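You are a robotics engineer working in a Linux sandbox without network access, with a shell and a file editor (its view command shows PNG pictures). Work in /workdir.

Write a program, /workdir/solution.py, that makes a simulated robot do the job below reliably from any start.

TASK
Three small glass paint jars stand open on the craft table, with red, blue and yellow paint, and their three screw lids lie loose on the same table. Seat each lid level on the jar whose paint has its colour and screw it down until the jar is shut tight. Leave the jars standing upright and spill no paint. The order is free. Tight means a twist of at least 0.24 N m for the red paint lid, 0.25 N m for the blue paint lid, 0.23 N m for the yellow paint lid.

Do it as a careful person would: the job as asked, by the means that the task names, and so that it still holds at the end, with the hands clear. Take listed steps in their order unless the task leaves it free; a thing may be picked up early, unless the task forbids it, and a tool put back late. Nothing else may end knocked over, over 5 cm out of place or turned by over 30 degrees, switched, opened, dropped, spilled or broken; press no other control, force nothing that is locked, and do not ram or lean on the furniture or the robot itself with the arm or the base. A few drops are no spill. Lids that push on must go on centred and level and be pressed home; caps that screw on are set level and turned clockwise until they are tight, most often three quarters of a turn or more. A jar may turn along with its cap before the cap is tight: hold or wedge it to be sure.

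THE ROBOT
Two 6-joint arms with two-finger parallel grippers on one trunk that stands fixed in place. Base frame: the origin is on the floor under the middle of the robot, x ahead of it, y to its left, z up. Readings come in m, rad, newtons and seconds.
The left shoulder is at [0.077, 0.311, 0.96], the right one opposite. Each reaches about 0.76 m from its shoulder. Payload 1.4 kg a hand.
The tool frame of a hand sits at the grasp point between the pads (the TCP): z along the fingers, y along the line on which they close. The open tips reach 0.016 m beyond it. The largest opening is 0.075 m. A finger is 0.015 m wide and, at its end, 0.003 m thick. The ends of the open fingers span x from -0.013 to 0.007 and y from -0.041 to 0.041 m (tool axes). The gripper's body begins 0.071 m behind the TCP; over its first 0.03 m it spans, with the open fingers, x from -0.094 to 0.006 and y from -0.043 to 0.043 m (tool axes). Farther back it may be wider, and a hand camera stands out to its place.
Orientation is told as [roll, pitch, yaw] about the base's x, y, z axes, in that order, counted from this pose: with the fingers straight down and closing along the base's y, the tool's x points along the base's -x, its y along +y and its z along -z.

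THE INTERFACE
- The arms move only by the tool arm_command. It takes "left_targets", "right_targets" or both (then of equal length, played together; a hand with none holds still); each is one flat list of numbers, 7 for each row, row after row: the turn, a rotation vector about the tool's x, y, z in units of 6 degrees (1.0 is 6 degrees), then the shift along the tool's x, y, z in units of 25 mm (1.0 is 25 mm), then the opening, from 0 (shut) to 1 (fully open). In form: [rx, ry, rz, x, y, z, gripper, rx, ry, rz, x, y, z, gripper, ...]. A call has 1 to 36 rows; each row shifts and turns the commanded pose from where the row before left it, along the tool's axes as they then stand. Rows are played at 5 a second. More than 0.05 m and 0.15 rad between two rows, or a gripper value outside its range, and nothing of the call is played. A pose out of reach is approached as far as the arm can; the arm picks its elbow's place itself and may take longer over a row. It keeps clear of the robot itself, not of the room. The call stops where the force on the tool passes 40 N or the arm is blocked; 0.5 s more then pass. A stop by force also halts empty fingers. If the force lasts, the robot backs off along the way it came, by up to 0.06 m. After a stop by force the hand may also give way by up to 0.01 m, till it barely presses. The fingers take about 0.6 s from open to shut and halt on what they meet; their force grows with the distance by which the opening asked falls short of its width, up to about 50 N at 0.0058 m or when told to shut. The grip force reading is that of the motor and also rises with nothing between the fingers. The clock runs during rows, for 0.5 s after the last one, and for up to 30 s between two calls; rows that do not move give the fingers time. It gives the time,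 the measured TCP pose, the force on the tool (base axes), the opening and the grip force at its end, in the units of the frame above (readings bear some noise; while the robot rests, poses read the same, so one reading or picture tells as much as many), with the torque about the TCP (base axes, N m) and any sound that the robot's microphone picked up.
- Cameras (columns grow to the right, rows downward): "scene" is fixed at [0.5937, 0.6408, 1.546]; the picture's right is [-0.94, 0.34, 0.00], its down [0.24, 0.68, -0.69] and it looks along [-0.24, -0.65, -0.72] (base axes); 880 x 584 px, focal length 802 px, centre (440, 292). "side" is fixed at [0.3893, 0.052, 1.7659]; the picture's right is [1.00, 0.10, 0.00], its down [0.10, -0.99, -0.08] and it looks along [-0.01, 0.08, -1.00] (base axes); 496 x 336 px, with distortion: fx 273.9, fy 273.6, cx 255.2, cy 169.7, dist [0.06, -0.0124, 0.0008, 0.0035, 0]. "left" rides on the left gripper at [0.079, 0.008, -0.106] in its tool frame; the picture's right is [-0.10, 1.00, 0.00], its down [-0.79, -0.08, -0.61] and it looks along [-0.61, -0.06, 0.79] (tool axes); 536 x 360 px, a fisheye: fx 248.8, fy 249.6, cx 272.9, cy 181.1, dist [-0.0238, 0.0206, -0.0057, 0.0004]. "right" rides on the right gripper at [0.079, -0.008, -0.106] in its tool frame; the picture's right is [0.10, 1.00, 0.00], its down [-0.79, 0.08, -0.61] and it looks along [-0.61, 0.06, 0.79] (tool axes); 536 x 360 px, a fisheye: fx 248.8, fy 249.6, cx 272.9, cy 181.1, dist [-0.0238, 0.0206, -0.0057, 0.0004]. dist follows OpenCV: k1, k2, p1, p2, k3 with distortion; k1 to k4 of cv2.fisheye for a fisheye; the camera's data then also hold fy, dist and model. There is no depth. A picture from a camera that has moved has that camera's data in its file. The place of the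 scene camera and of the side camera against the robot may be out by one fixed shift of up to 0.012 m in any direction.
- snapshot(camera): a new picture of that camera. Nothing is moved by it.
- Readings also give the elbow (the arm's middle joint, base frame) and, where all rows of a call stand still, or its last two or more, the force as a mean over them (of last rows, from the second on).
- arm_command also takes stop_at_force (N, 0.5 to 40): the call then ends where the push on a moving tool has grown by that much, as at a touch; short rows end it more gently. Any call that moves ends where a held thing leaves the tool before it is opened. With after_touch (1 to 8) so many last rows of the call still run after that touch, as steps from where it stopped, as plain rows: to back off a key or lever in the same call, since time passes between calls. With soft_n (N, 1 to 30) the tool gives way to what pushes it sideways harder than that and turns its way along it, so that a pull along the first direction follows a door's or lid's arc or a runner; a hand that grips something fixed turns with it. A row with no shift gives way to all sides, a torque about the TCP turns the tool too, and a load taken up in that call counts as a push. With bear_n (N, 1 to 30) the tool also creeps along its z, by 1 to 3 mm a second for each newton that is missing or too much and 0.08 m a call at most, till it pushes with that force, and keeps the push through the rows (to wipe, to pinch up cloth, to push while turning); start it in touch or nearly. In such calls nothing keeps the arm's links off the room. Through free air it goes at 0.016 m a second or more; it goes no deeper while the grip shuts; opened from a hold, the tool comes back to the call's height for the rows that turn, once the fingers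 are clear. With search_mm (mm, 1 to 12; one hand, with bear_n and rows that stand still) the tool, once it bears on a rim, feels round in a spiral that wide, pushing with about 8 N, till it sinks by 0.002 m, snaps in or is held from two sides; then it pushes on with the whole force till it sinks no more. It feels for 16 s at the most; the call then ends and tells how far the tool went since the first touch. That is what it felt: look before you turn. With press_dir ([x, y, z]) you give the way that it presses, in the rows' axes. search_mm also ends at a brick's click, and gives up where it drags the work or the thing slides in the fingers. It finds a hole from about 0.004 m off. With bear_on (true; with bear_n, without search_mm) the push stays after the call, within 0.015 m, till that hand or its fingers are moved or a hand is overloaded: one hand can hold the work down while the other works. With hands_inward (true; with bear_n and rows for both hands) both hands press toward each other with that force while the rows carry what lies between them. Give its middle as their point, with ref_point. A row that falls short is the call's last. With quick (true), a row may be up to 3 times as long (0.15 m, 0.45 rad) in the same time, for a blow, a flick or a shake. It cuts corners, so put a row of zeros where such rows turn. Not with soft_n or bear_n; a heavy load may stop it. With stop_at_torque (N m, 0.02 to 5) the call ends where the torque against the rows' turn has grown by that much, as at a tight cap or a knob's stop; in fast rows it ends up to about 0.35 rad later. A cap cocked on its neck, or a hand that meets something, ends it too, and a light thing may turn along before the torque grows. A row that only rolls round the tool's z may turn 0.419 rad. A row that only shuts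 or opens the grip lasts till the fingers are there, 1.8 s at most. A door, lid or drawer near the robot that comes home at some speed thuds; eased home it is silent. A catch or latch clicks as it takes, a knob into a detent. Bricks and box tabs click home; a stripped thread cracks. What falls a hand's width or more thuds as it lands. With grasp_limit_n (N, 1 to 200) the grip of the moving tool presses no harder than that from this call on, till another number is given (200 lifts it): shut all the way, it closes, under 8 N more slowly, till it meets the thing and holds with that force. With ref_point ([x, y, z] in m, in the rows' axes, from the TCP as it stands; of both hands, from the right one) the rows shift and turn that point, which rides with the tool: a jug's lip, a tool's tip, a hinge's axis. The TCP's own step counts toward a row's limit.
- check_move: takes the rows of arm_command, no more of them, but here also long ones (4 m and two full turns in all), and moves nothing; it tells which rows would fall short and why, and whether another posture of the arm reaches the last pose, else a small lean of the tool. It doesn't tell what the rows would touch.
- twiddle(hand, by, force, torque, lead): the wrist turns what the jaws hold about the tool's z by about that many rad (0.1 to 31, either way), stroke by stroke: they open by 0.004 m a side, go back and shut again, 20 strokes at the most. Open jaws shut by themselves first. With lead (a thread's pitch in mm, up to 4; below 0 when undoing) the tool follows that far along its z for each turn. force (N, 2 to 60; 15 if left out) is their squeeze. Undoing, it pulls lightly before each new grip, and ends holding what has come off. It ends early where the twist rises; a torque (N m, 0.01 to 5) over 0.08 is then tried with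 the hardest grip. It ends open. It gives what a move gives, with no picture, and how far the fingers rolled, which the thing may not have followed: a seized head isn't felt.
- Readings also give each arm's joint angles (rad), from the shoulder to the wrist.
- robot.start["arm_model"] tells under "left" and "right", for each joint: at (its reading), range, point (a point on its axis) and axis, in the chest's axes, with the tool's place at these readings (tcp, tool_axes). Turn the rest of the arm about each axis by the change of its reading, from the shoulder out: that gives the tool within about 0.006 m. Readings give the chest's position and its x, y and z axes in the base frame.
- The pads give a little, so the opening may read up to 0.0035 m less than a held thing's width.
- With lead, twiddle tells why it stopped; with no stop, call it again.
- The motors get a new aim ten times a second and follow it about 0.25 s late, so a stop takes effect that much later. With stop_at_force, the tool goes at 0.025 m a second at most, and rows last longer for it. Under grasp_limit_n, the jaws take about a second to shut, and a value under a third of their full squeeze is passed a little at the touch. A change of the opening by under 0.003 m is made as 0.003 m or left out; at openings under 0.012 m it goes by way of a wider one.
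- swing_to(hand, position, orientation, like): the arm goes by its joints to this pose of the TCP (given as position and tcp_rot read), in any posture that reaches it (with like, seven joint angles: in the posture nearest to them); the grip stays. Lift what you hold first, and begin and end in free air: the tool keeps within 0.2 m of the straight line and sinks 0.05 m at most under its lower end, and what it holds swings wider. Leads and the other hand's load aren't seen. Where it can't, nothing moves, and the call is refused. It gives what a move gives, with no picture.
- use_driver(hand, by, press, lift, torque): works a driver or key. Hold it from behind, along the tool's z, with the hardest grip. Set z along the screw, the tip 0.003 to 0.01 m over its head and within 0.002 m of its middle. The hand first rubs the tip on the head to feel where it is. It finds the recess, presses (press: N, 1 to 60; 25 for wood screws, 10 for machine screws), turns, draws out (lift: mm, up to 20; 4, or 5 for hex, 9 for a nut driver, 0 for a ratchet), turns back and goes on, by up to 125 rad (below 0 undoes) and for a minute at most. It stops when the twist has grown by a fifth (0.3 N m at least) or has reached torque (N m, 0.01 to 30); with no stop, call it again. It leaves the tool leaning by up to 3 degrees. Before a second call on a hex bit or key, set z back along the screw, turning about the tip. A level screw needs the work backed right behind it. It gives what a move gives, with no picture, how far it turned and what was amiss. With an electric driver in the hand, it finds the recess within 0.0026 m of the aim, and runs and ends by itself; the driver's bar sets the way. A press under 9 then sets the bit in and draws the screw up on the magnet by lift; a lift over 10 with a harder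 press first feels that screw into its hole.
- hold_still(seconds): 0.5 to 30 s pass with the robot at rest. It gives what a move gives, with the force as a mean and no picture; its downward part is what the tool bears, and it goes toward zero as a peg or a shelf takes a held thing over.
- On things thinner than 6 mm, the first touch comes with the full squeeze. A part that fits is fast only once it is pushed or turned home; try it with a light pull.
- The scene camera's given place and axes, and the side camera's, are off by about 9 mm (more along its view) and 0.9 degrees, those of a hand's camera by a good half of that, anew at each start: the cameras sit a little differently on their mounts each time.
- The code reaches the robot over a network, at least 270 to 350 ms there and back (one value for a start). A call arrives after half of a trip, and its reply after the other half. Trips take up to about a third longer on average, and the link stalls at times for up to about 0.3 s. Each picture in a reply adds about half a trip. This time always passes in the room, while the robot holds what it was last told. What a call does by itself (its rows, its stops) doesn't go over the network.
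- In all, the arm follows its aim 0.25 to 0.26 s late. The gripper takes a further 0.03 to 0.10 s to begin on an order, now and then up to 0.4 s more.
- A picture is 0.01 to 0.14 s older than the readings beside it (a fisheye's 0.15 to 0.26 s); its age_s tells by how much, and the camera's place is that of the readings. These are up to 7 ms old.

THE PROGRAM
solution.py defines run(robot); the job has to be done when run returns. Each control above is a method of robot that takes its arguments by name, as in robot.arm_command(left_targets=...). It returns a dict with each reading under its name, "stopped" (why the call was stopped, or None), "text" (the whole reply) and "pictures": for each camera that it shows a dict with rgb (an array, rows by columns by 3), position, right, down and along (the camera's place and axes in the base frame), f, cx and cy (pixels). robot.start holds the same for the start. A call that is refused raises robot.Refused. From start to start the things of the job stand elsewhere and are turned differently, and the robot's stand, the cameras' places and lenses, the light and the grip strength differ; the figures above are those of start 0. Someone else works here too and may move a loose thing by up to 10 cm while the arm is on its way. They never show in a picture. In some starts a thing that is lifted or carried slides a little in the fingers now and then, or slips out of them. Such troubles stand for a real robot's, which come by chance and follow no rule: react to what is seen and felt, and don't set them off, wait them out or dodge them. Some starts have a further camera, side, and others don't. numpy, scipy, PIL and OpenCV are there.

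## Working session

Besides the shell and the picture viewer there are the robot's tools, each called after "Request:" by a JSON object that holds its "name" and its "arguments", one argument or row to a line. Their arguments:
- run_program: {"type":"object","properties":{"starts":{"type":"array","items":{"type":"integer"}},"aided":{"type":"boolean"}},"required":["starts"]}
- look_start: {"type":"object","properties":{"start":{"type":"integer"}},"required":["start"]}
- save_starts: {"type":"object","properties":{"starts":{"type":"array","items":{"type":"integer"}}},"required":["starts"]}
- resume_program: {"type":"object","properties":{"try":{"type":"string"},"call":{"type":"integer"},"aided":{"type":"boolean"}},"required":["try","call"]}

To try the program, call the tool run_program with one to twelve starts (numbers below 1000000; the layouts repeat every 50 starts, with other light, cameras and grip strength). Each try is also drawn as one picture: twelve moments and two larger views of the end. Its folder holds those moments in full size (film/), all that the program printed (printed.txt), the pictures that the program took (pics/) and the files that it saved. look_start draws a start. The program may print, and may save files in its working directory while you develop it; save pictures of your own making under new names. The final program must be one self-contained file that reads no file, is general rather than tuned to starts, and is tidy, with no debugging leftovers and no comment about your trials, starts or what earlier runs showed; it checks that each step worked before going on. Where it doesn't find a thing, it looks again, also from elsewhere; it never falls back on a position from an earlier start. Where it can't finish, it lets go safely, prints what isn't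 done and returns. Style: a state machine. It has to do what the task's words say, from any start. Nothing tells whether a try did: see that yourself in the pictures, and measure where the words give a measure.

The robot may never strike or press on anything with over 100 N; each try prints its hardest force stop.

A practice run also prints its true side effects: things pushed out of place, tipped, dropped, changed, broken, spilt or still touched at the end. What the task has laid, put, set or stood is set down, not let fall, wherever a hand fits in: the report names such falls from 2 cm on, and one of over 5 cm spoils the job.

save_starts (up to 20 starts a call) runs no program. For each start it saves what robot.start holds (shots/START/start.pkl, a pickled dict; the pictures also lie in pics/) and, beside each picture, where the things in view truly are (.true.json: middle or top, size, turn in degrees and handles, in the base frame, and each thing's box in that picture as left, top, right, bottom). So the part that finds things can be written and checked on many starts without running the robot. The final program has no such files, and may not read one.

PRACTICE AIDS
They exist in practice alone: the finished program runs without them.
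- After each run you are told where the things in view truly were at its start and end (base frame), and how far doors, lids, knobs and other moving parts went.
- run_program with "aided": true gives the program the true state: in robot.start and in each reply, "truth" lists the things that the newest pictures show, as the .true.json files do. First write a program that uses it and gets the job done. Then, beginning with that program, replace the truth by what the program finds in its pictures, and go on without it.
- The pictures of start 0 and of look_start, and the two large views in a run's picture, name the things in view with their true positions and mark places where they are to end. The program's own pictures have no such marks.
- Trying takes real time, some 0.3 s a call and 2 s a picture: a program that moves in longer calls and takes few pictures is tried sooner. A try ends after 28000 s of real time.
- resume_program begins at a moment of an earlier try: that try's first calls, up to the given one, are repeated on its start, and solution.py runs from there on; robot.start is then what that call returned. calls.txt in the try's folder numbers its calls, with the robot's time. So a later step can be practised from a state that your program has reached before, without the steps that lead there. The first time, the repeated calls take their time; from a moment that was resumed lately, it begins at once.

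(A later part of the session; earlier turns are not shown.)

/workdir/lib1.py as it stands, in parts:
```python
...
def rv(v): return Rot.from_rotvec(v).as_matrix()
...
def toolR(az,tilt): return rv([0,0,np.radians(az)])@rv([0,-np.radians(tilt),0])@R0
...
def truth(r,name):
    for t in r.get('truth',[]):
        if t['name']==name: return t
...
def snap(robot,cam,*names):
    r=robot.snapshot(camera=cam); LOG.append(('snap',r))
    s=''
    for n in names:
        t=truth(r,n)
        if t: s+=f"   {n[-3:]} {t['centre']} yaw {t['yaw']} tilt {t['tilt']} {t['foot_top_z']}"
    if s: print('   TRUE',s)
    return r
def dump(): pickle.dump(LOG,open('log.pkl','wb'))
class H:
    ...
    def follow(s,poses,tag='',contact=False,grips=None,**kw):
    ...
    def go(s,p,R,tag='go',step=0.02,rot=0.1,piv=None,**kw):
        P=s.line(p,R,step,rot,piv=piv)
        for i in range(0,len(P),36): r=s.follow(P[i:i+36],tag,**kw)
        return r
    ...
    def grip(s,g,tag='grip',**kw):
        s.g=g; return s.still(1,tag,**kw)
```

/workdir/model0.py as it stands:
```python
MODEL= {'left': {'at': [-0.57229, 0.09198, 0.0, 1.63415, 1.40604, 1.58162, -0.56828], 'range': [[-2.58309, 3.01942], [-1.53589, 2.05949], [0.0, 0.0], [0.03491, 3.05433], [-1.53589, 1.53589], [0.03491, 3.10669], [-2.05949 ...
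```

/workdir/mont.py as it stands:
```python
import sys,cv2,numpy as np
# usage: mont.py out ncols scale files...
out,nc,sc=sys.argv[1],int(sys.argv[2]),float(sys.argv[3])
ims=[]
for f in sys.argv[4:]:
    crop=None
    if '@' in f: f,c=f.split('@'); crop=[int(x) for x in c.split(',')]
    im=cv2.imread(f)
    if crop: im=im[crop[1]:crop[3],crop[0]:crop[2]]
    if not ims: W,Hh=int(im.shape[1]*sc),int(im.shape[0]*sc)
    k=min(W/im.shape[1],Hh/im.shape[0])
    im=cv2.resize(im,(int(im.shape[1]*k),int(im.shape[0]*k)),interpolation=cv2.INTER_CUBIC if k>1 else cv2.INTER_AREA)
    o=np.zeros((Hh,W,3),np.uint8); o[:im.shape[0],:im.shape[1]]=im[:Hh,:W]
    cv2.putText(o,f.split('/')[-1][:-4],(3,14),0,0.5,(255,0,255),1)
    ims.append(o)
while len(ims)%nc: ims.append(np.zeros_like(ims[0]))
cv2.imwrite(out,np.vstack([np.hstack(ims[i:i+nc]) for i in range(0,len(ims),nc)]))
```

```bash
cd /workdir; cat > e8.py <<'E'
def run(robot):
    h=H(robot,'right'); k=H(robot,'left'); L,J='yellow paint lid','yellow paint jar'
    lid=np.array(truth(robot.start,L)['centre']); jar=np.array(truth(robot.start,J)['centre']); jar[2]=0.76
    R=toolR(0,5)
    h.go(jar+[0,0,0.11],R,''); h.go(jar+[0,0,0.045],R,'',step=0.01); h.grip(0)
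    h.go(h.p+[0,0,0.008],R,'',step=0.004); W=np.array([0.375,-0.18,0.76])
    h.go(W+[0,0,0.053],R,'',step=0.005); snap(robot,'right',J); h.go(W+[0,0,0.044],R,'set',step=0.003); h.grip(1,'')
    h.go(W+[0,0,0.12],R,''); jar=np.array(truth(snap(robot,'right',J),J)['centre'])
    h.go(lid+[0,0,0.10],R,''); h.go(lid+[0,0,0.025],R,'')
    h.go(lid+[0,0,0.011],R,'',step=0.005)
    h.grip(0,''); h.go(h.p+[0,0,0.10],R,'')
    r=snap(robot,'right',L)
    off=h.R.T@(np.array(truth(r,L)['centre'])-h.p); print('off',off)
    b=np.radians(18); Rb=rv([0,-b,0])@R
    low=off+R.T@np.array([-0.0205,0,-0.0075])
    edge=np.r_[jar[:2],0.828]+[-0.020,0,0]
    h.go(edge+[-0.007,0,0.02]-Rb@low,Rb,'')
    r=snap(robot,'right',L); d=np.array(truth(r,L)['centre'])-(h.p+h.R@off); print('d',d); edge=edge-d
    h.go(edge+[-0.007,0,-0.004]-Rb@low,Rb,'',step=0.008)
    h.go(edge+[0.0015,0,-0.004]-Rb@low,Rb,'',step=0.003)
    h.go(edge+[0.001,0,-0.004]-R@low,R,'',rot=0.04,piv=low)
    h.go(edge+[0,0,-0.011]-R@low,R,'down',step=0.004,contact=True); snap(robot,'right',L,J)
    h.grip(0.8,''); h.go(h.p+[0,0,0.05],R,''); r=snap(robot,'right',L,J); jar=np.array(truth(r,J)['centre']); jar[2]=0.76
    h.go([0.36,-0.36,0.95],R,'')
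    Rh=toolR(-38,82); p=jar+[0,0,0.018]-Rh@[-0.002,0,0.009]
    k.go([0.36,0.15,1.0],toolR(-20,40),'hold',step=0.03); k.go(p+[0,0,0.12],Rh,'hold'); snap(robot,'left')
    k.go(p+[0,0,0.07],Rh,'hold'); snap(robot,'left')
    k.go(p,Rh,'hold',step=0.008); snap(robot,'left',L,J); k.grip(0); snap(robot,'scene',L,J)
    Rs=toolR(-38,-10); 
    h.go(jar+[0.03,-0.03,0.16],Rs,'screw'); snap(robot,'right',L,J)
    h.go(jar+[0,0,0.11],Rs,'screw'); r=snap(robot,'right',L,J)
    h.grip(0.68)
    h.go(jar+[0,0,0.069]-Rs@[0,0,0.009],Rs,'screw',step=0.008); r=snap(robot,'right',L,J); snap(robot,'scene'); snap(robot,'left')
    for sg in (1,-1):
        r=robot.check_move(right_targets=[float(x) for x in list(sg*Rs.T@UP*1.0)+[0,0,0,h.g]]*10); print(r['text'])
    dump()
E
cat lib1.py e8.py > solution.py
```

```text
(no output)
```

Request:
{"name": "run_program", "arguments": {
  "starts": [0],
  "aided": true
}}

```text
start 0: the program ran to its end; ended at 70 s after 47 calls; force stops 0; side effects: paint yellow is still touched; picture: runs/011_start0/film.png
truly, at the start (base frame, m): red paint jar middle [0.559, 0.23, 0.794], turned -33.0 degrees; blue paint jar middle [0.539, -0.087, 0.794], turned -106.0 degrees; yellow paint jar middle [0.403, -0.156, 0.794], turned -85.0 degrees; blue paint lid middle [0.46, 0.02, 0.767], turned -90.0 degrees; yellow paint lid middle [0.51, -0.21, 0.767], turned -90.0 degrees; red paint lid middle [0.47, 0.17, 0.767], turned -90.0 degrees
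truly, at the end (base frame, m): red paint jar middle [0.559, 0.23, 0.794], turned -33.0 degrees; blue paint jar middle [0.539, -0.087, 0.794], turned -106.0 degrees; yellow paint jar middle [0.38, -0.179, 0.795], turned -84.0 degrees; yellow paint lid middle [0.38, -0.18, 0.828], turned -88.0 degrees; blue paint lid middle [0.46, 0.02, 0.767], turned -90.0 degrees; red paint lid middle [0.47, 0.17, 0.767], turned -90.0 degrees; small paper ring middle [0.741, -0.067, 0.781], its own corners [[0.747, -0.095, 0.762], [0.734, -0.093, 0.76], [0.739, -0.039, 0.76], [0.752, -0.04, 0.762]], 34% lying open; paper beak middle [0.635, -0.465, 0.761], its own corners [[0.624, -0.451, 0.761], [0.631, -0.482, 0.761], [0.646, -0.479, 0.761], [0.639, -0.448, 0.761]], 100% lying open; glue bottle middle [0.786, -0.199, 0.772], turned -107.0 degrees; pencil middle [0.779, -0.288, 0.764], turned 128.0 degrees; large paper ring middle [0.794, -0.07, 0.786], its own corners [[0.799, -0.099, 0.762], [0.786, -0.098, 0.76], [0.792, -0.041, 0.76], [0.806, -0.043, 0.762]], 33% lying open; orange paper sheet middle [0.8, -0.067, 0.76], its own corners [[0.688, 0.071, 0.76], [0.637, -0.132, 0.76], [0.912, -0.206, 0.76], [0.961, 0.001, 0.76]], 100% lying open; clear cap middle [0.812, -0.244, 0.766], turned -110.0 degrees; glue nozzle middle [0.827, -0.212, 0.772], turned -107.0 degrees
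truly, parts that move: stapler top turns from -9 (shut) to -140 (open) degrees: -8.9 at the start, -8.9 to -8.9 on the way, -8.9 at the end
7 -0.2  0. ] T=[0.03 0.04 0.  ] 
   TRUE    jar [0.378, -0.18, 0.794] yaw -85.0 tilt 0 [0.76, 0.828]
   TRUE    lid [0.51, -0.21, 0.867] yaw -89.0 tilt 1 [0.859, 0.876]
off [0.0021 0.002  0.0116]
   TRUE    lid [0.367, -0.181, 0.864] yaw -89.0 tilt 17 [0.851, 0.878]
d [-0.0018 -0.0006  0.0017]
down     t=36.7 r p=[ 0.3823 -0.1824  0.8376] rpy=[-0.1 -5.1 -0.1] w=0.0427 gf=50.1 F=[-1.1  0.4  4.5] T=[-0.05 -0.06  0.05] 
   TRUE    lid [0.381, -0.18, 0.827] yaw -89.0 tilt 1 [0.819, 0.835]   jar [0.38, -0.18, 0.794] yaw -85.0 tilt 1 [0.76, 0.829]
   TRUE    lid [0.38, -0.18, 0.827] yaw -89.0 tilt 0 [0.819, 0.834]   jar [0.38, -0.18, 0.794] yaw -85.0 tilt 0 [0.76, 0.828]
hold     t=46.6 l p=[0.3595 0.1504 0.9956] rpy=[  0.2 -39.2 -20.2] w=0.0749 gf=0.0 F=[ 3.3 -1.2  3.2] T=[ 0.1   0.07 -0.06] 
hold     t=50.9 l p=[ 0.3753 -0.1739  0.9031] rpy=[  2.  -82.7 -39.8] w=0.0749 gf=0.0 F=[-2.1  3.8  3.6] T=[ 0.04  0.12 -0.05] 
hold     t=53.0 l p=[ 0.3717 -0.1755  0.8464] rpy=[ -0.6 -81.9 -37.7] w=0.0749 gf=0.0 F=[-0.8  3.3  3.6] T=[0.16 0.09 0.01] 
hold     t=56.1 l p=[ 0.3743 -0.1735  0.7776] rpy=[ -0.3 -82.2 -37.3] w=0.0749 gf=0.1 F=[-1.8  2.5  3.1] T=[ 0.09  0.06 -0.02] 
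   TRUE    lid [0.38, -0.18, 0.827] yaw -89.0 tilt 0 [0.819, 0.834]   jar [0.38, -0.18, 0.794] yaw -85.0 tilt 0 [0.76, 0.828]
grip     t=58.5 l p=[ 0.3741 -0.1738  0.7775] rpy=[ -1.1 -82.4 -36.6] w=0.0502 gf=50.1 F=[-1.9  2.8  2.2] T=[-0.11  0.02 -0.04] 
   TRUE    lid [0.379, -0.18, 0.828] yaw -88.0 tilt 2 [0.819, 0.836]   jar [0.38, -0.179, 0.795] yaw -84.0 tilt 2 [0.759, 0.83]
screw    t=61.7 r p=[ 0.4098 -0.21    0.9177] rpy=[ -0.4  10.  -37.9] w=0.0598 gf=0.1 F=[-5.5 -0.7 -1.5] T=[-0.05 -0.06  0.09] 
   TRUE    lid [0.38, -0.18, 0.828] yaw -88.0 tilt 2 [0.819, 0.836]   jar [0.38, -0.179, 0.795] yaw -84.0 tilt 2 [0.759, 0.83]
screw    t=63.9 r p=[ 0.3804 -0.1794  0.8702] rpy=[  0.1  10.  -37.9] w=0.0598 gf=0.0 F=[ 8.3  0.7 -1.8] T=[-0.03  0.08  0.09] 
   TRUE    lid [0.38, -0.18, 0.828] yaw -88.0 tilt 2 [0.819, 0.836]   jar [0.38, -0.179, 0.795] yaw -84.0 tilt 2 [0.759, 0.83]
grip     t=65.7 r p=[ 0.3791 -0.1795  0.8698] rpy=[  0.   10.  -38.2] w=0.0506 gf=0.1 F=[ 4.1 -0.3 -0.9] T=[-0.03  0.04  0.04] 
screw    t=67.7 r p=[ 0.3818 -0.182   0.8363] rpy=[  0.   10.3 -38. ] w=0.0506 gf=0.1 F=[-0.5  0.6  2.9] T=[ 0.02  0.07 -0.04] 
   TRUE    lid [0.38, -0.18, 0.828] yaw -88.0 tilt 2 [0.819, 0.836]   jar [0.38, -0.179, 0.795] yaw -84.0 tilt 2 [0.759, 0.83]
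every row is in reach
every row is in reach
```

```bash
cd /workdir && ls && cat lib1.py && cat e8.py && cat runs/011_start0/calls.txt | tail -30
```

```text
an4.py
common.py
e1.py
e2.py
e3.py
e4.py
e5.py
e6.py
e7.py
e8.py
geo.py
kin.py
lib0.py
lib1.py
model0.py
mont.py
pics
runs
shots
solution.py
srch.py
start0
v
import numpy as np, pickle
from scipy.spatial.transform import Rotation as Rot
np.set_printoptions(precision=4,suppress=True,linewidth=170)
R0=np.diag([-1.,1.,-1.]); UP=np.array([0,0,1.])
def rv(v): return Rot.from_rotvec(v).as_matrix()
def lg(R): return Rot.from_matrix(R).as_rotvec()
def rpy2R(r): return Rot.from_euler('xyz',r).as_matrix()@R0
def toolR(az,tilt): return rv([0,0,np.radians(az)])@rv([0,-np.radians(tilt),0])@R0
LOG=[]
B=np.array([3.5,13,9.5,6,6.3,4.8])*1e-3
def truth(r,name):
    for t in r.get('truth',[]):
        if t['name']==name: return t
def extra(r):
    return ' | '.join(l for l in r['text'].split('\n') if not l.startswith(('time_s','left_','right_','chest','right joints','left joints')))
def snap(robot,cam,*names):
    r=robot.snapshot(camera=cam); LOG.append(('snap',r))
    s=''
    for n in names:
        t=truth(r,n)
        if t: s+=f"   {n[-3:]} {t['centre']} yaw {t['yaw']} tilt {t['tilt']} {t['foot_top_z']}"
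    if s: print('   TRUE',s)
    return r
def dump(): pickle.dump(LOG,open('log.pkl','wb'))
class H:
    def __init__(s,robot,hand,model=None):
        s.rb=robot; s.h=hand; m=(model or robot.start['arm_model'])[hand]; i=s.idx=[0,1,3,4,5,6]
        s.at=np.array(m['at'])[i]; s.rng=np.array(m['range'])[i]; s.pt=np.array(m['point'])[i]+[0,0,0.96]
        s.ax=np.array(m['axis'])[i]; s.ax/=np.linalg.norm(s.ax,axis=1)[:,None]
        s.tcp=np.array(m['tcp'])+[0,0,0.96]; u,_,v=np.linalg.svd(np.array(m['tool_axes']).T); s.Rt=u@v
        s.e=np.zeros(6); s.take(robot.start); s.g=min(1,s.w/0.075)
    def fk(s,q,full=False):
        R=np.eye(3); t=np.zeros(3); P=[];A=[]
        for i in range(6):
            P.append(R@s.pt[i]+t); A.append(R@s.ax[i]); Ri=rv(s.ax[i]*(q[i]-s.at[i]))
            t=t+R@(s.pt[i]-Ri@s.pt[i]); R=R@Ri
        return (R@s.tcp+t,R@s.Rt)+((np.array(P),np.array(A)) if full else ())
    def ik(s,p,R,q):
        q=q.copy()
        for _ in range(60):
            p1,R1,P,A=s.fk(q,True); e=np.r_[p-p1,0.2*lg(R@R1.T)]
            if np.linalg.norm(e)<1e-5: break
            J=np.vstack([np.cross(A,p1-P).T,0.2*A.T]); dq=J.T@np.linalg.solve(J@J.T+1e-4*np.eye(6),e)
            q=np.clip(q+dq*min(1,0.4/np.abs(dq).max()),s.rng[:,0],s.rng[:,1])
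        return q,np.linalg.norm(e)
    def take(s,r,tag=''):
        h=s.h
        if h+'_position' not in r: r=s.rb.hold_still(seconds=0.5)
        s.p=np.array(r[h+'_position']); s.R=rpy2R(r[h+'_tcp_rot']); s.w=r[h+'_grip_width']
        s.F=np.array(r[h+'_force']); s.T=np.array(r[h+'_torque']); s.q=s.ik(s.p,s.R,np.array(r[h+'_joint angles'])[s.idx])[0]
        LOG.append((tag,r))
        if tag: print(f"{tag:8s} t={r['time_s']:.1f} {h[0]} p={s.p} rpy={np.degrees(r[h+'_tcp_rot']).round(1)} w={s.w:.4f} gf={r[h+'_grip_force']} F={s.F} T={s.T}",(r['stopped'] or '')[:90])
        return r
    def follow(s,poses,tag='',contact=False,grips=None,**kw):
        q0=s.q.copy(); q=q0.copy(); ref=q0.copy(); e=np.clip(s.e,-B,B); cp,cR=s.fk(q0+s.e); rows=[]
        for k,(p,R) in enumerate(poses):
            q,err=s.ik(p,R,q)
            if err>2e-3: print('   IK short',err)
            mv=np.abs(q-ref)>1.2e-3; e=np.where(mv,B*np.sign(q-ref),e); ref=np.where(mv,q,ref)
            p,R=s.fk(q+e)
            rows+=list(lg(cR.T@R)/np.radians(6))+list(cR.T@(p-cp)/0.025)+[s.g if grips is None else grips[k]]; cp,cR=p,R
        if grips is not None: s.g=grips[-1]
        r=s.take(s.rb.arm_command(**{s.h+'_targets':[float(x) for x in rows]},**kw),tag)
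        est=q+e-s.q
        s.e=est if contact else np.where(np.abs(s.q-q0)>2e-3,np.sign(e)*B,np.clip(est,-B,B))
        return r
    def line(s,p,R,step=0.02,rot=0.1,start=None,piv=None):
        p0,Ra=start or (s.p,s.R); w=lg(R@Ra.T); p=np.array(p,float); piv=np.zeros(3) if piv is None else piv
        n=max(1,int(np.ceil(max(np.linalg.norm(p-p0)/step,np.linalg.norm(w)/rot))))
        a,b=p0+Ra@piv,p+R@piv
        return [(a+(b-a)*i/n-rv(w*i/n)@Ra@piv,rv(w*i/n)@Ra) for i in range(1,n+1)]
    def go(s,p,R,tag='go',step=0.02,rot=0.1,piv=None,**kw):
        P=s.line(p,R,step,rot,piv=piv)
        for i in range(0,len(P),36): r=s.follow(P[i:i+36],tag,**kw)
        return r
    def raw(s,rows,tag='',**kw): return s.take(s.rb.arm_command(**{s.h+'_targets':[float(x) for x in rows]},**kw),tag)
    def still(s,n=2,tag='still',**kw): return s.raw([0,0,0,0,0,0,s.g]*n,tag,**kw)
    def grip(s,g,tag='grip',**kw):
        s.g=g; return s.still(1,tag,**kw)
def run(robot):
    h=H(robot,'right'); k=H(robot,'left'); L,J='yellow paint lid','yellow paint jar'
    lid=np.array(truth(robot.start,L)['centre']); jar=np.array(truth(robot.start,J)['centre']); jar[2]=0.76
    R=toolR(0,5)
    h.go(jar+[0,0,0.11],R,''); h.go(jar+[0,0,0.045],R,'',step=0.01); h.grip(0)
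    h.go(h.p+[0,0,0.008],R,'',step=0.004); W=np.array([0.375,-0.18,0.76])
    h.go(W+[0,0,0.053],R,'',step=0.005); snap(robot,'right',J); h.go(W+[0,0,0.044],R,'set',step=0.003); h.grip(1,'')
    h.go(W+[0,0,0.12],R,''); jar=np.array(truth(snap(robot,'right',J),J)['centre'])
    h.go(lid+[0,0,0.10],R,''); h.go(lid+[0,0,0.025],R,'')
    h.go(lid+[0,0,0.011],R,'',step=0.005)
    h.grip(0,''); h.go(h.p+[0,0,0.10],R,'')
    r=snap(robot,'right',L)
    off=h.R.T@(np.array(truth(r,L)['centre'])-h.p); print('off',off)
    b=np.radians(18); Rb=rv([0,-b,0])@R
    low=off+R.T@np.array([-0.0205,0,-0.0075])
    edge=np.r_[jar[:2],0.828]+[-0.020,0,0]
    h.go(edge+[-0.007,0,0.02]-Rb@low,Rb,'')
    r=snap(robot,'right',L); d=np.array(truth(r,L)['centre'])-(h.p+h.R@off); print('d',d); edge=edge-d
    h.go(edge+[-0.007,0,-0.004]-Rb@low,Rb,'',step=0.008)
    h.go(edge+[0.0015,0,-0.004]-Rb@low,Rb,'',step=0.003)
    h.go(edge+[0.001,0,-0.004]-R@low,R,'',rot=0.04,piv=low)
    h.go(edge+[0,0,-0.011]-R@low,R,'down',step=0.004,contact=True); snap(robot,'right',L,J)
    h.grip(0.8,''); h.go(h.p+[0,0,0.05],R,''); r=snap(robot,'right',L,J); jar=np.array(truth(r,J)['centre']); jar[2]=0.76
    h.go([0.36,-0.36,0.95],R,'')
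    Rh=toolR(-38,82); p=jar+[0,0,0.018]-Rh@[-0.002,0,0.009]
    k.go([0.36,0.15,1.0],toolR(-20,40),'hold',step=0.03); k.go(p+[0,0,0.12],Rh,'hold'); snap(robot,'left')
    k.go(p+[0,0,0.07],Rh,'hold'); snap(robot,'left')
    k.go(p,Rh,'hold',step=0.008); snap(robot,'left',L,J); k.grip(0); snap(robot,'scene',L,J)
    Rs=toolR(-38,-10); 
    h.go(jar+[0.03,-0.03,0.16],Rs,'screw'); snap(robot,'right',L,J)
    h.go(jar+[0,0,0.11],Rs,'screw'); r=snap(robot,'right',L,J)
    h.grip(0.68)
    h.go(jar+[0,0,0.069]-Rs@[0,0,0.009],Rs,'screw',step=0.008); r=snap(robot,'right',L,J); snap(robot,'scene'); snap(robot,'left')
    for sg in (1,-1):
        r=robot.check_move(right_targets=[float(x) for x in list(sg*Rs.T@UP*1.0)+[0,0,0,h.g]]*10); print(r['text'])
    dump()
18 29.4 s snapshot
19 31.2 s arm_command
20 32.9 s arm_command
21 35.4 s arm_command
22 36.7 s arm_command
23 37.0 s snapshot
24 38.5 s arm_command
25 39.9 s arm_command
26 40.3 s snapshot
27 43.4 s arm_command
28 46.6 s arm_command
29 50.9 s arm_command
30 51.3 s snapshot
31 53.0 s arm_command
32 53.3 s snapshot
33 56.1 s arm_command
34 56.5 s snapshot
35 58.5 s arm_command
36 58.8 s snapshot
37 61.7 s arm_command
38 62.0 s snapshot
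39 63.9 s arm_command
40 64.3 s snapshot
41 65.7 s arm_command
42 67.7 s arm_command
43 68.0 s snapshot
44 68.6 s snapshot
45 69.1 s snapshot
46 69.6 s check_move
47 70.0 s check_move
```

```bash
cd /workdir && cat geo.py && cat kin.py && cat common.py && cat runs/011_start0/printed.txt | tail -40 && ls runs/011_start0 runs/011_start0/pics
```

```text
import numpy as np
from kin import *
from scipy.spatial import cKDTree
def seg(a,b,r,n=None):
    a,b=np.array(a,float),np.array(b,float); n=n or max(2,int(np.linalg.norm(b-a)/max(r,0.004))+1)
    return np.c_[np.linspace(a,b,n),np.full(n,r)]
def hand_spheres(w,side):
    S=[]
    for s in (-1,1):
        for z,x0,th in ((0.014,-0.011,0.003),(0.008,-0.017,0.004),(0.002,-0.023,0.006),(-0.005,-0.03,0.007),(-0.014,-0.038,0.009),(-0.024,-0.047,0.013),(-0.037,-0.065,0.018)):
            r=max(th/2,0.002); S.append(seg([x0+r,s*(w/2+r),z],[0.007-r,s*(w/2+r),z],r))
        for y in (0.007,0.022): S.append(seg([-0.087,s*(w/2+y),-0.054],[0,s*(w/2+y),-0.054],0.008))
    for y in (-0.033,-0.011,0.011,0.033): S.append(seg([-0.083,y,-0.072],[-0.005,y,-0.072],0.012))
    S.append(seg([-0.044,0,-0.10],[-0.044,0,-0.17],0.031)); S.append([[-0.08,0,-0.095,0.018]])
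    S.append(seg([-0.015,side*0.002,-0.119],[0.08,side*0.008,-0.119],0.006)); S.append([[0.089,side*0.009,-0.119,0.017]])
    return np.vstack(S)
def arm_spheres(A,q,w,side):
    p,R,P,X=A.fk(q,True); S=hand_spheres(w,side); S=np.c_[S[:,:3]@R.T+p,S[:,3]]
    c=p+R@[-0.044,0,-0.166]; out=P[4]-c; out/=np.linalg.norm(out)
    up=P[3]-c
    return np.vstack([S,seg(c+0.035*out,c+0.065*out,0.037),seg(c+0.4*up,P[3],0.042),seg(P[3],P[2],0.035)])
def gap(S,T):
    return (np.linalg.norm(S[:,None,:3]-T[None,:,:3],axis=2)-S[:,None,3]-T[None,:,3]).min()
def boxgap(S,lo,hi):
    d=np.maximum(np.maximum(np.array(lo)-S[:,:3],S[:,:3]-np.array(hi)),0)
    return (np.linalg.norm(d,axis=1)-S[:,3]).min()
import numpy as np
from scipy.spatial.transform import Rotation as Rot
R0=np.diag([-1.,1.,-1.])
def rv(v): return Rot.from_rotvec(v).as_matrix()
def rpy2R(r): return Rot.from_euler('xyz',r).as_matrix()@R0
def R2rpy(R): return Rot.from_matrix(R@R0.T).as_euler('xyz')
class Arm:
    def __init__(s,start,hand):
        m=start['arm_model'][hand]
        s.at=np.array(m['at']); s.rng=np.array(m['range']); s.pt=np.array(m['point']); s.ax=np.array(m['axis'])
        s.c=np.array(start['chest position']); s.C=np.array(start['chest axes']).T
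        s.tcp=np.array(m['tcp']); s.R=np.array(m['tool_axes']).T
        u,_,v=np.linalg.svd(s.R); s.R=u@v
        s.idx=[0,1,3,4,5,6]
    def fk(s,q,full=False):
        R=np.eye(3); t=np.zeros(3); P=[];A=[]
        for i in s.idx:
            a=s.ax[i]/np.linalg.norm(s.ax[i])
            P.append(R@s.pt[i]+t+s.c); A.append(R@a)
            Ri=rv(a*(q[i]-s.at[i]))
            t=t+R@(s.pt[i]-Ri@s.pt[i]); R=R@Ri
        p=R@s.tcp+t+s.c
        if full: return p,R@s.R,np.array(P),np.array(A)
        return p,R@s.R
    def ik(s,p,R,q0=None,it=60):
        q=np.array(s.at if q0 is None else q0,float)
        for _ in range(it):
            p1,R1,P,A=s.fk(q,True)
            e=np.r_[p-p1,0.2*Rot.from_matrix(R@R1.T).as_rotvec()]
            if np.linalg.norm(e)<1e-5: break
            J=np.vstack([np.cross(A,p1-P).T,0.2*A.T])
            dq=J.T@np.linalg.solve(J@J.T+1e-4*np.eye(6),e)
            dq*=min(1,0.4/np.abs(dq).max())
            q[s.idx]+=dq; q=np.clip(q,s.rng[:,0],s.rng[:,1])
        return q,np.linalg.norm(e)
def toolR(az,tilt):
    # az: heading of the tool (0: default), tilt: fingers swing forward along the heading
    return rv([0,0,az])@rv([0,-tilt,0])@R0
import json,pickle,glob
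import numpy as np
def load(s):
    d=pickle.load(open(f'/workdir/shots/{s}/start.pkl','rb'))
    th={}
    for f in sorted(glob.glob(f'/workdir/shots/{s}/pics/*.true.json')):
        for t in json.load(open(f))['things']:
            if 'size' in t or t['name'] not in th: th[t['name']]=t
    return d,th
grip     t=7.0 r p=[ 0.4011 -0.1569  0.8036] rpy=[-0.2 -4.8 -0.1] w=0.0509 gf=49.6 F=[-0.6 -0.6  2.1] T=[ 0.   -0.06  0.02] 
   TRUE    jar [0.376, -0.178, 0.804] yaw -84.0 tilt 0 [0.77, 0.838]
set      t=13.3 r p=[ 0.3754 -0.181   0.8037] rpy=[-0.4 -5.1 -0.2] w=0.0509 gf=49.9 F=[ 0.7 -0.2  0. ] T=[0.03 0.04 0.  ] 
   TRUE    jar [0.378, -0.18, 0.794] yaw -85.0 tilt 0 [0.76, 0.828]
   TRUE    lid [0.51, -0.21, 0.867] yaw -89.0 tilt 1 [0.859, 0.876]
off [0.0021 0.002  0.0116]
   TRUE    lid [0.367, -0.181, 0.864] yaw -89.0 tilt 17 [0.851, 0.878]
d [-0.0018 -0.0006  0.0017]
down     t=36.7 r p=[ 0.3823 -0.1824  0.8376] rpy=[-0.1 -5.1 -0.1] w=0.0427 gf=50.1 F=[-1.1  0.4  4.5] T=[-0.05 -0.06  0.05] 
   TRUE    lid [0.381, -0.18, 0.827] yaw -89.0 tilt 1 [0.819, 0.835]   jar [0.38, -0.18, 0.794] yaw -85.0 tilt 1 [0.76, 0.829]
   TRUE    lid [0.38, -0.18, 0.827] yaw -89.0 tilt 0 [0.819, 0.834]   jar [0.38, -0.18, 0.794] yaw -85.0 tilt 0 [0.76, 0.828]
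hold     t=46.6 l p=[0.3595 0.1504 0.9956] rpy=[  0.2 -39.2 -20.2] w=0.0749 gf=0.0 F=[ 3.3 -1.2  3.2] T=[ 0.1   0.07 -0.06] 
hold     t=50.9 l p=[ 0.3753 -0.1739  0.9031] rpy=[  2.  -82.7 -39.8] w=0.0749 gf=0.0 F=[-2.1  3.8  3.6] T=[ 0.04  0.12 -0.05] 
hold     t=53.0 l p=[ 0.3717 -0.1755  0.8464] rpy=[ -0.6 -81.9 -37.7] w=0.0749 gf=0.0 F=[-0.8  3.3  3.6] T=[0.16 0.09 0.01] 
hold     t=56.1 l p=[ 0.3743 -0.1735  0.7776] rpy=[ -0.3 -82.2 -37.3] w=0.0749 gf=0.1 F=[-1.8  2.5  3.1] T=[ 0.09  0.06 -0.02] 
   TRUE    lid [0.38, -0.18, 0.827] yaw -89.0 tilt 0 [0.819, 0.834]   jar [0.38, -0.18, 0.794] yaw -85.0 tilt 0 [0.76, 0.828]
grip     t=58.5 l p=[ 0.3741 -0.1738  0.7775] rpy=[ -1.1 -82.4 -36.6] w=0.0502 gf=50.1 F=[-1.9  2.8  2.2] T=[-0.11  0.02 -0.04] 
   TRUE    lid [0.379, -0.18, 0.828] yaw -88.0 tilt 2 [0.819, 0.836]   jar [0.38, -0.179, 0.795] yaw -84.0 tilt 2 [0.759, 0.83]
screw    t=61.7 r p=[ 0.4098 -0.21    0.9177] rpy=[ -0.4  10.  -37.9] w=0.0598 gf=0.1 F=[-5.5 -0.7 -1.5] T=[-0.05 -0.06  0.09] 
   TRUE    lid [0.38, -0.18, 0.828] yaw -88.0 tilt 2 [0.819, 0.836]   jar [0.38, -0.179, 0.795] yaw -84.0 tilt 2 [0.759, 0.83]
screw    t=63.9 r p=[ 0.3804 -0.1794  0.8702] rpy=[  0.1  10.  -37.9] w=0.0598 gf=0.0 F=[ 8.3  0.7 -1.8] T=[-0.03  0.08  0.09] 
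   TRUE    lid [0.38, -0.18, 0.828] yaw -88.0 tilt 2 [0.819, 0.836]   jar [0.38, -0.179, 0.795] yaw -84.0 tilt 2 [0.759, 0.83]
grip     t=65.7 r p=[ 0.3791 -0.1795  0.8698] rpy=[  0.   10.  -38.2] w=0.0506 gf=0.1 F=[ 4.1 -0.3 -0.9] T=[-0.03  0.04  0.04] 
screw    t=67.7 r p=[ 0.3818 -0.182   0.8363] rpy=[  0.   10.3 -38. ] w=0.0506 gf=0.1 F=[-0.5  0.6  2.9] T=[ 0.02  0.07 -0.04] 
   TRUE    lid [0.38, -0.18, 0.828] yaw -88.0 tilt 2 [0.819, 0.836]   jar [0.38, -0.179, 0.795] yaw -84.0 tilt 2 [0.759, 0.83]
every row is in reach
every row is in reach
runs/011_start0:
calls.txt
film
film.png
log.pkl
pics
printed.txt
solution.py

runs/011_start0/pics:
000_left.json
000_left.png
000_right.json
000_right.png
000_scene.json
000_scene.png
000_side.json
000_side.png
008_right.json
008_right.png
013_right.json
013_right.png
020_right.json
020_right.png
023_right.json
023_right.png
029_right.json
029_right.png
032_right.json
032_right.png
038_left.json
038_left.png
040_left.json
040_left.png
043_left.json
043_left.png
045_scene.json
045_scene.png
047_right.json
047_right.png
050_right.json
050_right.png
053_right.json
053_right.png
054_scene.json
054_scene.png
055_left.json
055_left.png
```

```bash
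cd /workdir && P=runs/011_start0/pics && python3 mont.py v/a.png 3 1 $P/038_left.png $P/040_left.png $P/043_left.png $P/047_right.png $P/050_right.png $P/053_right.png $P/055_left.png $P/020_right.png $P/023_right.png
```

```text
(no output)
```

View /workdir/v/a.png

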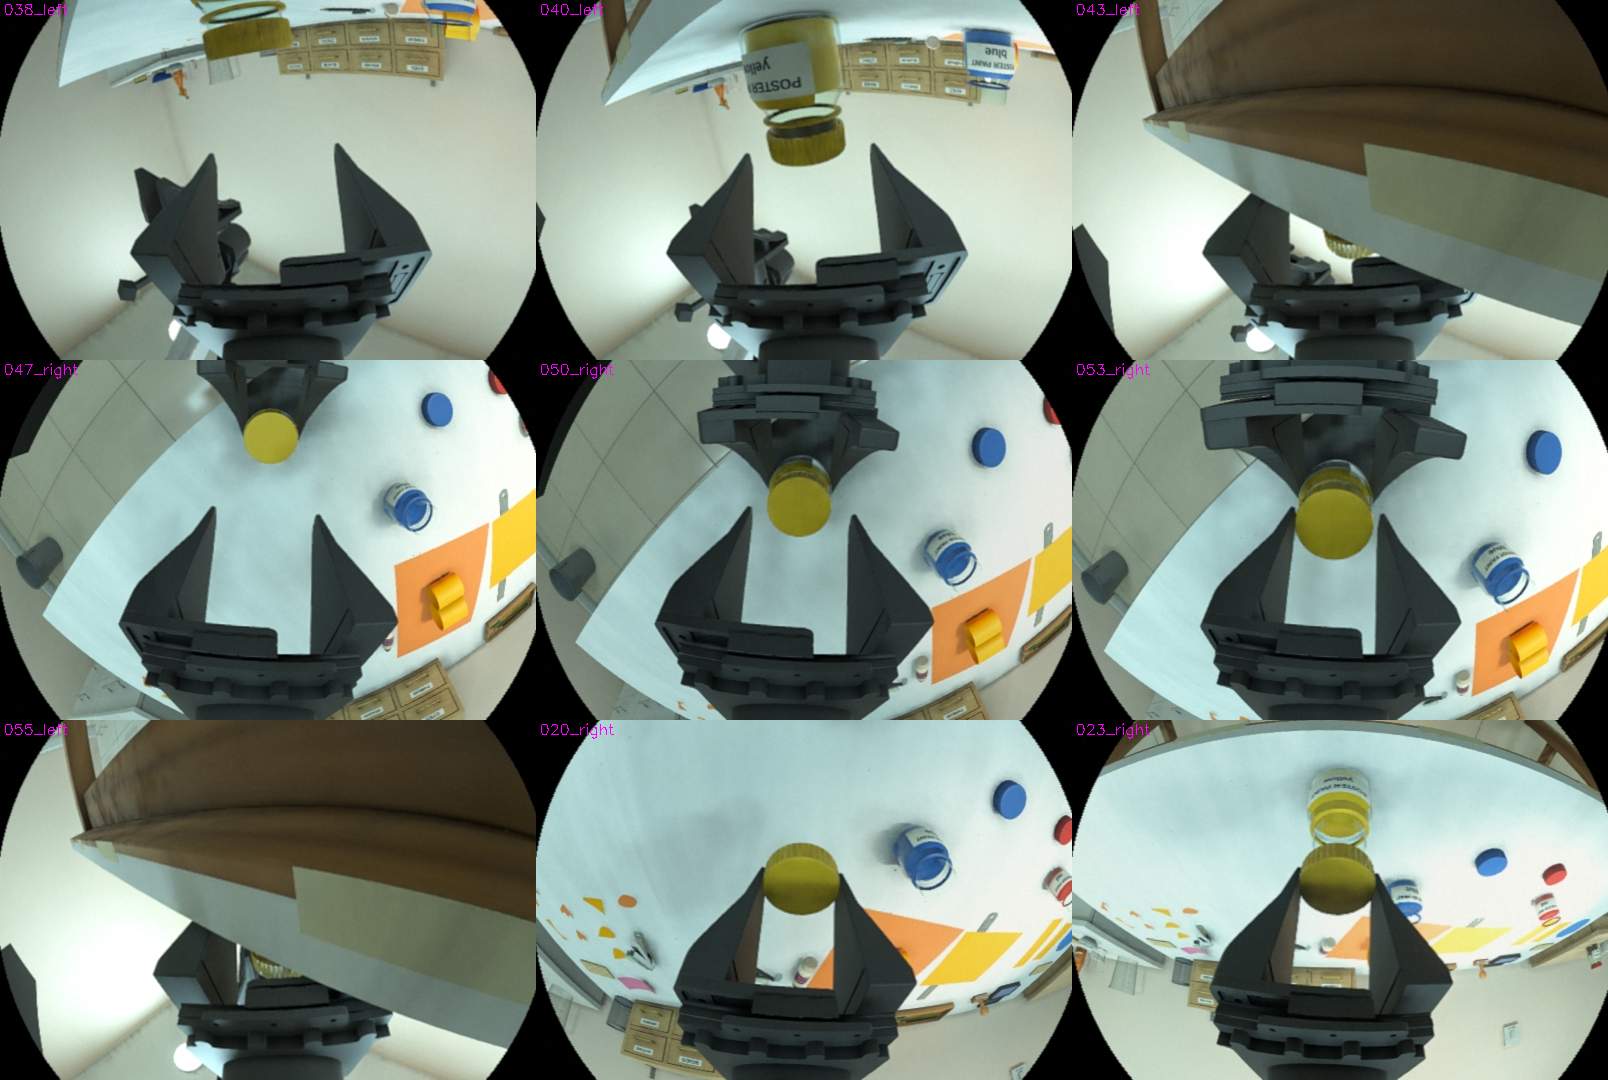

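View /workdir/runs/011_start0/pics/054_scene.png

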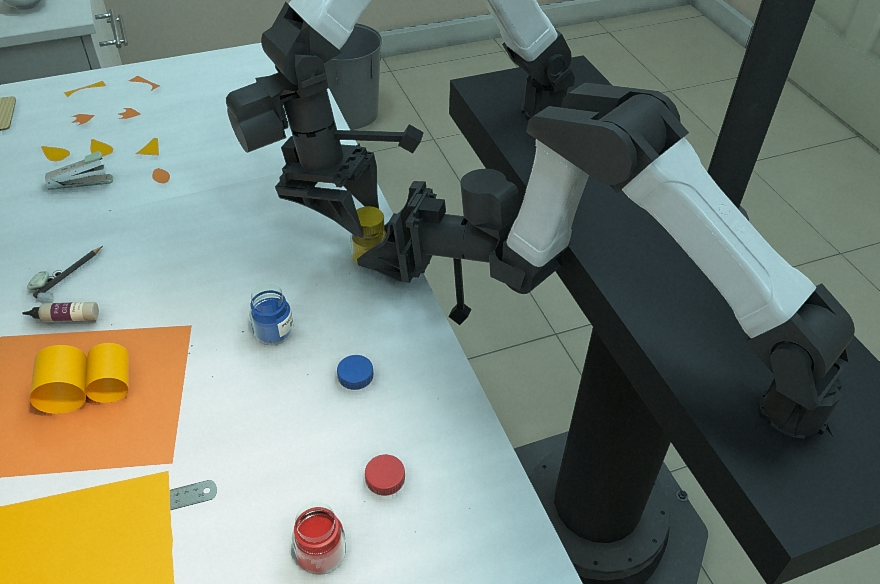

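```bash
cd /workdir && head -c 300 model0.py; echo; cat > e9.py <<'EOF'
def run(robot):
    h=H(robot,'right',MODEL); k=H(robot,'left',MODEL); L,J='yellow paint lid','yellow paint jar'
    k.g=0
    jar=np.array([0.381,-0.181,0.76]); az=-38; A=25
    def pose(a,z=0.069):
        R=toolR(az+a,-10); return jar+[0,0,z]-R@[0,0,0.009],R
    def arc(a0,a1,z,st=5):
        n=int(np.ceil(abs(a1-a0)/st)); return [pose(a0+(a1-a0)*i/n,z) for i in range(1,n+1)]
    def oth(r): print('        left F',r['left_force'],'T',r['left_torque'],'rpy',np.degrees(r['left_tcp_rot']).round(1),r['left_position'])
    a=0; z=0.069
    for i in range(8):
        r=h.follow(arc(a,A,z),'back'); oth(r)
        h.grip(0,''); 
        r=h.follow(arc(A,-A,z-0.0005),'turn',contact=True); oth(r); a=-A
        snap(robot,'right',L,J)
        if i in (0,5): snap(robot,'scene')
        h.grip(0.72,''); z=max(0.066,z-0.0005)
    dump()
EOF
cat lib1.py model0.py e9.py > solution.py
```

```text
MODEL= {'left': {'at': [-0.57229, 0.09198, 0.0, 1.63415, 1.40604, 1.58162, -0.56828], 'range': [[-2.58309, 3.01942], [-1.53589, 2.05949], [0.0, 0.0], [0.03491, 3.05433], [-1.53589, 1.53589], [0.03491, 3.10669], [-2.05949, 2.05949]], 'point': [[0.06, 0.3, -0.0409], [0.0768, 0.3108, 0.0], [0.0768, 0.3
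```

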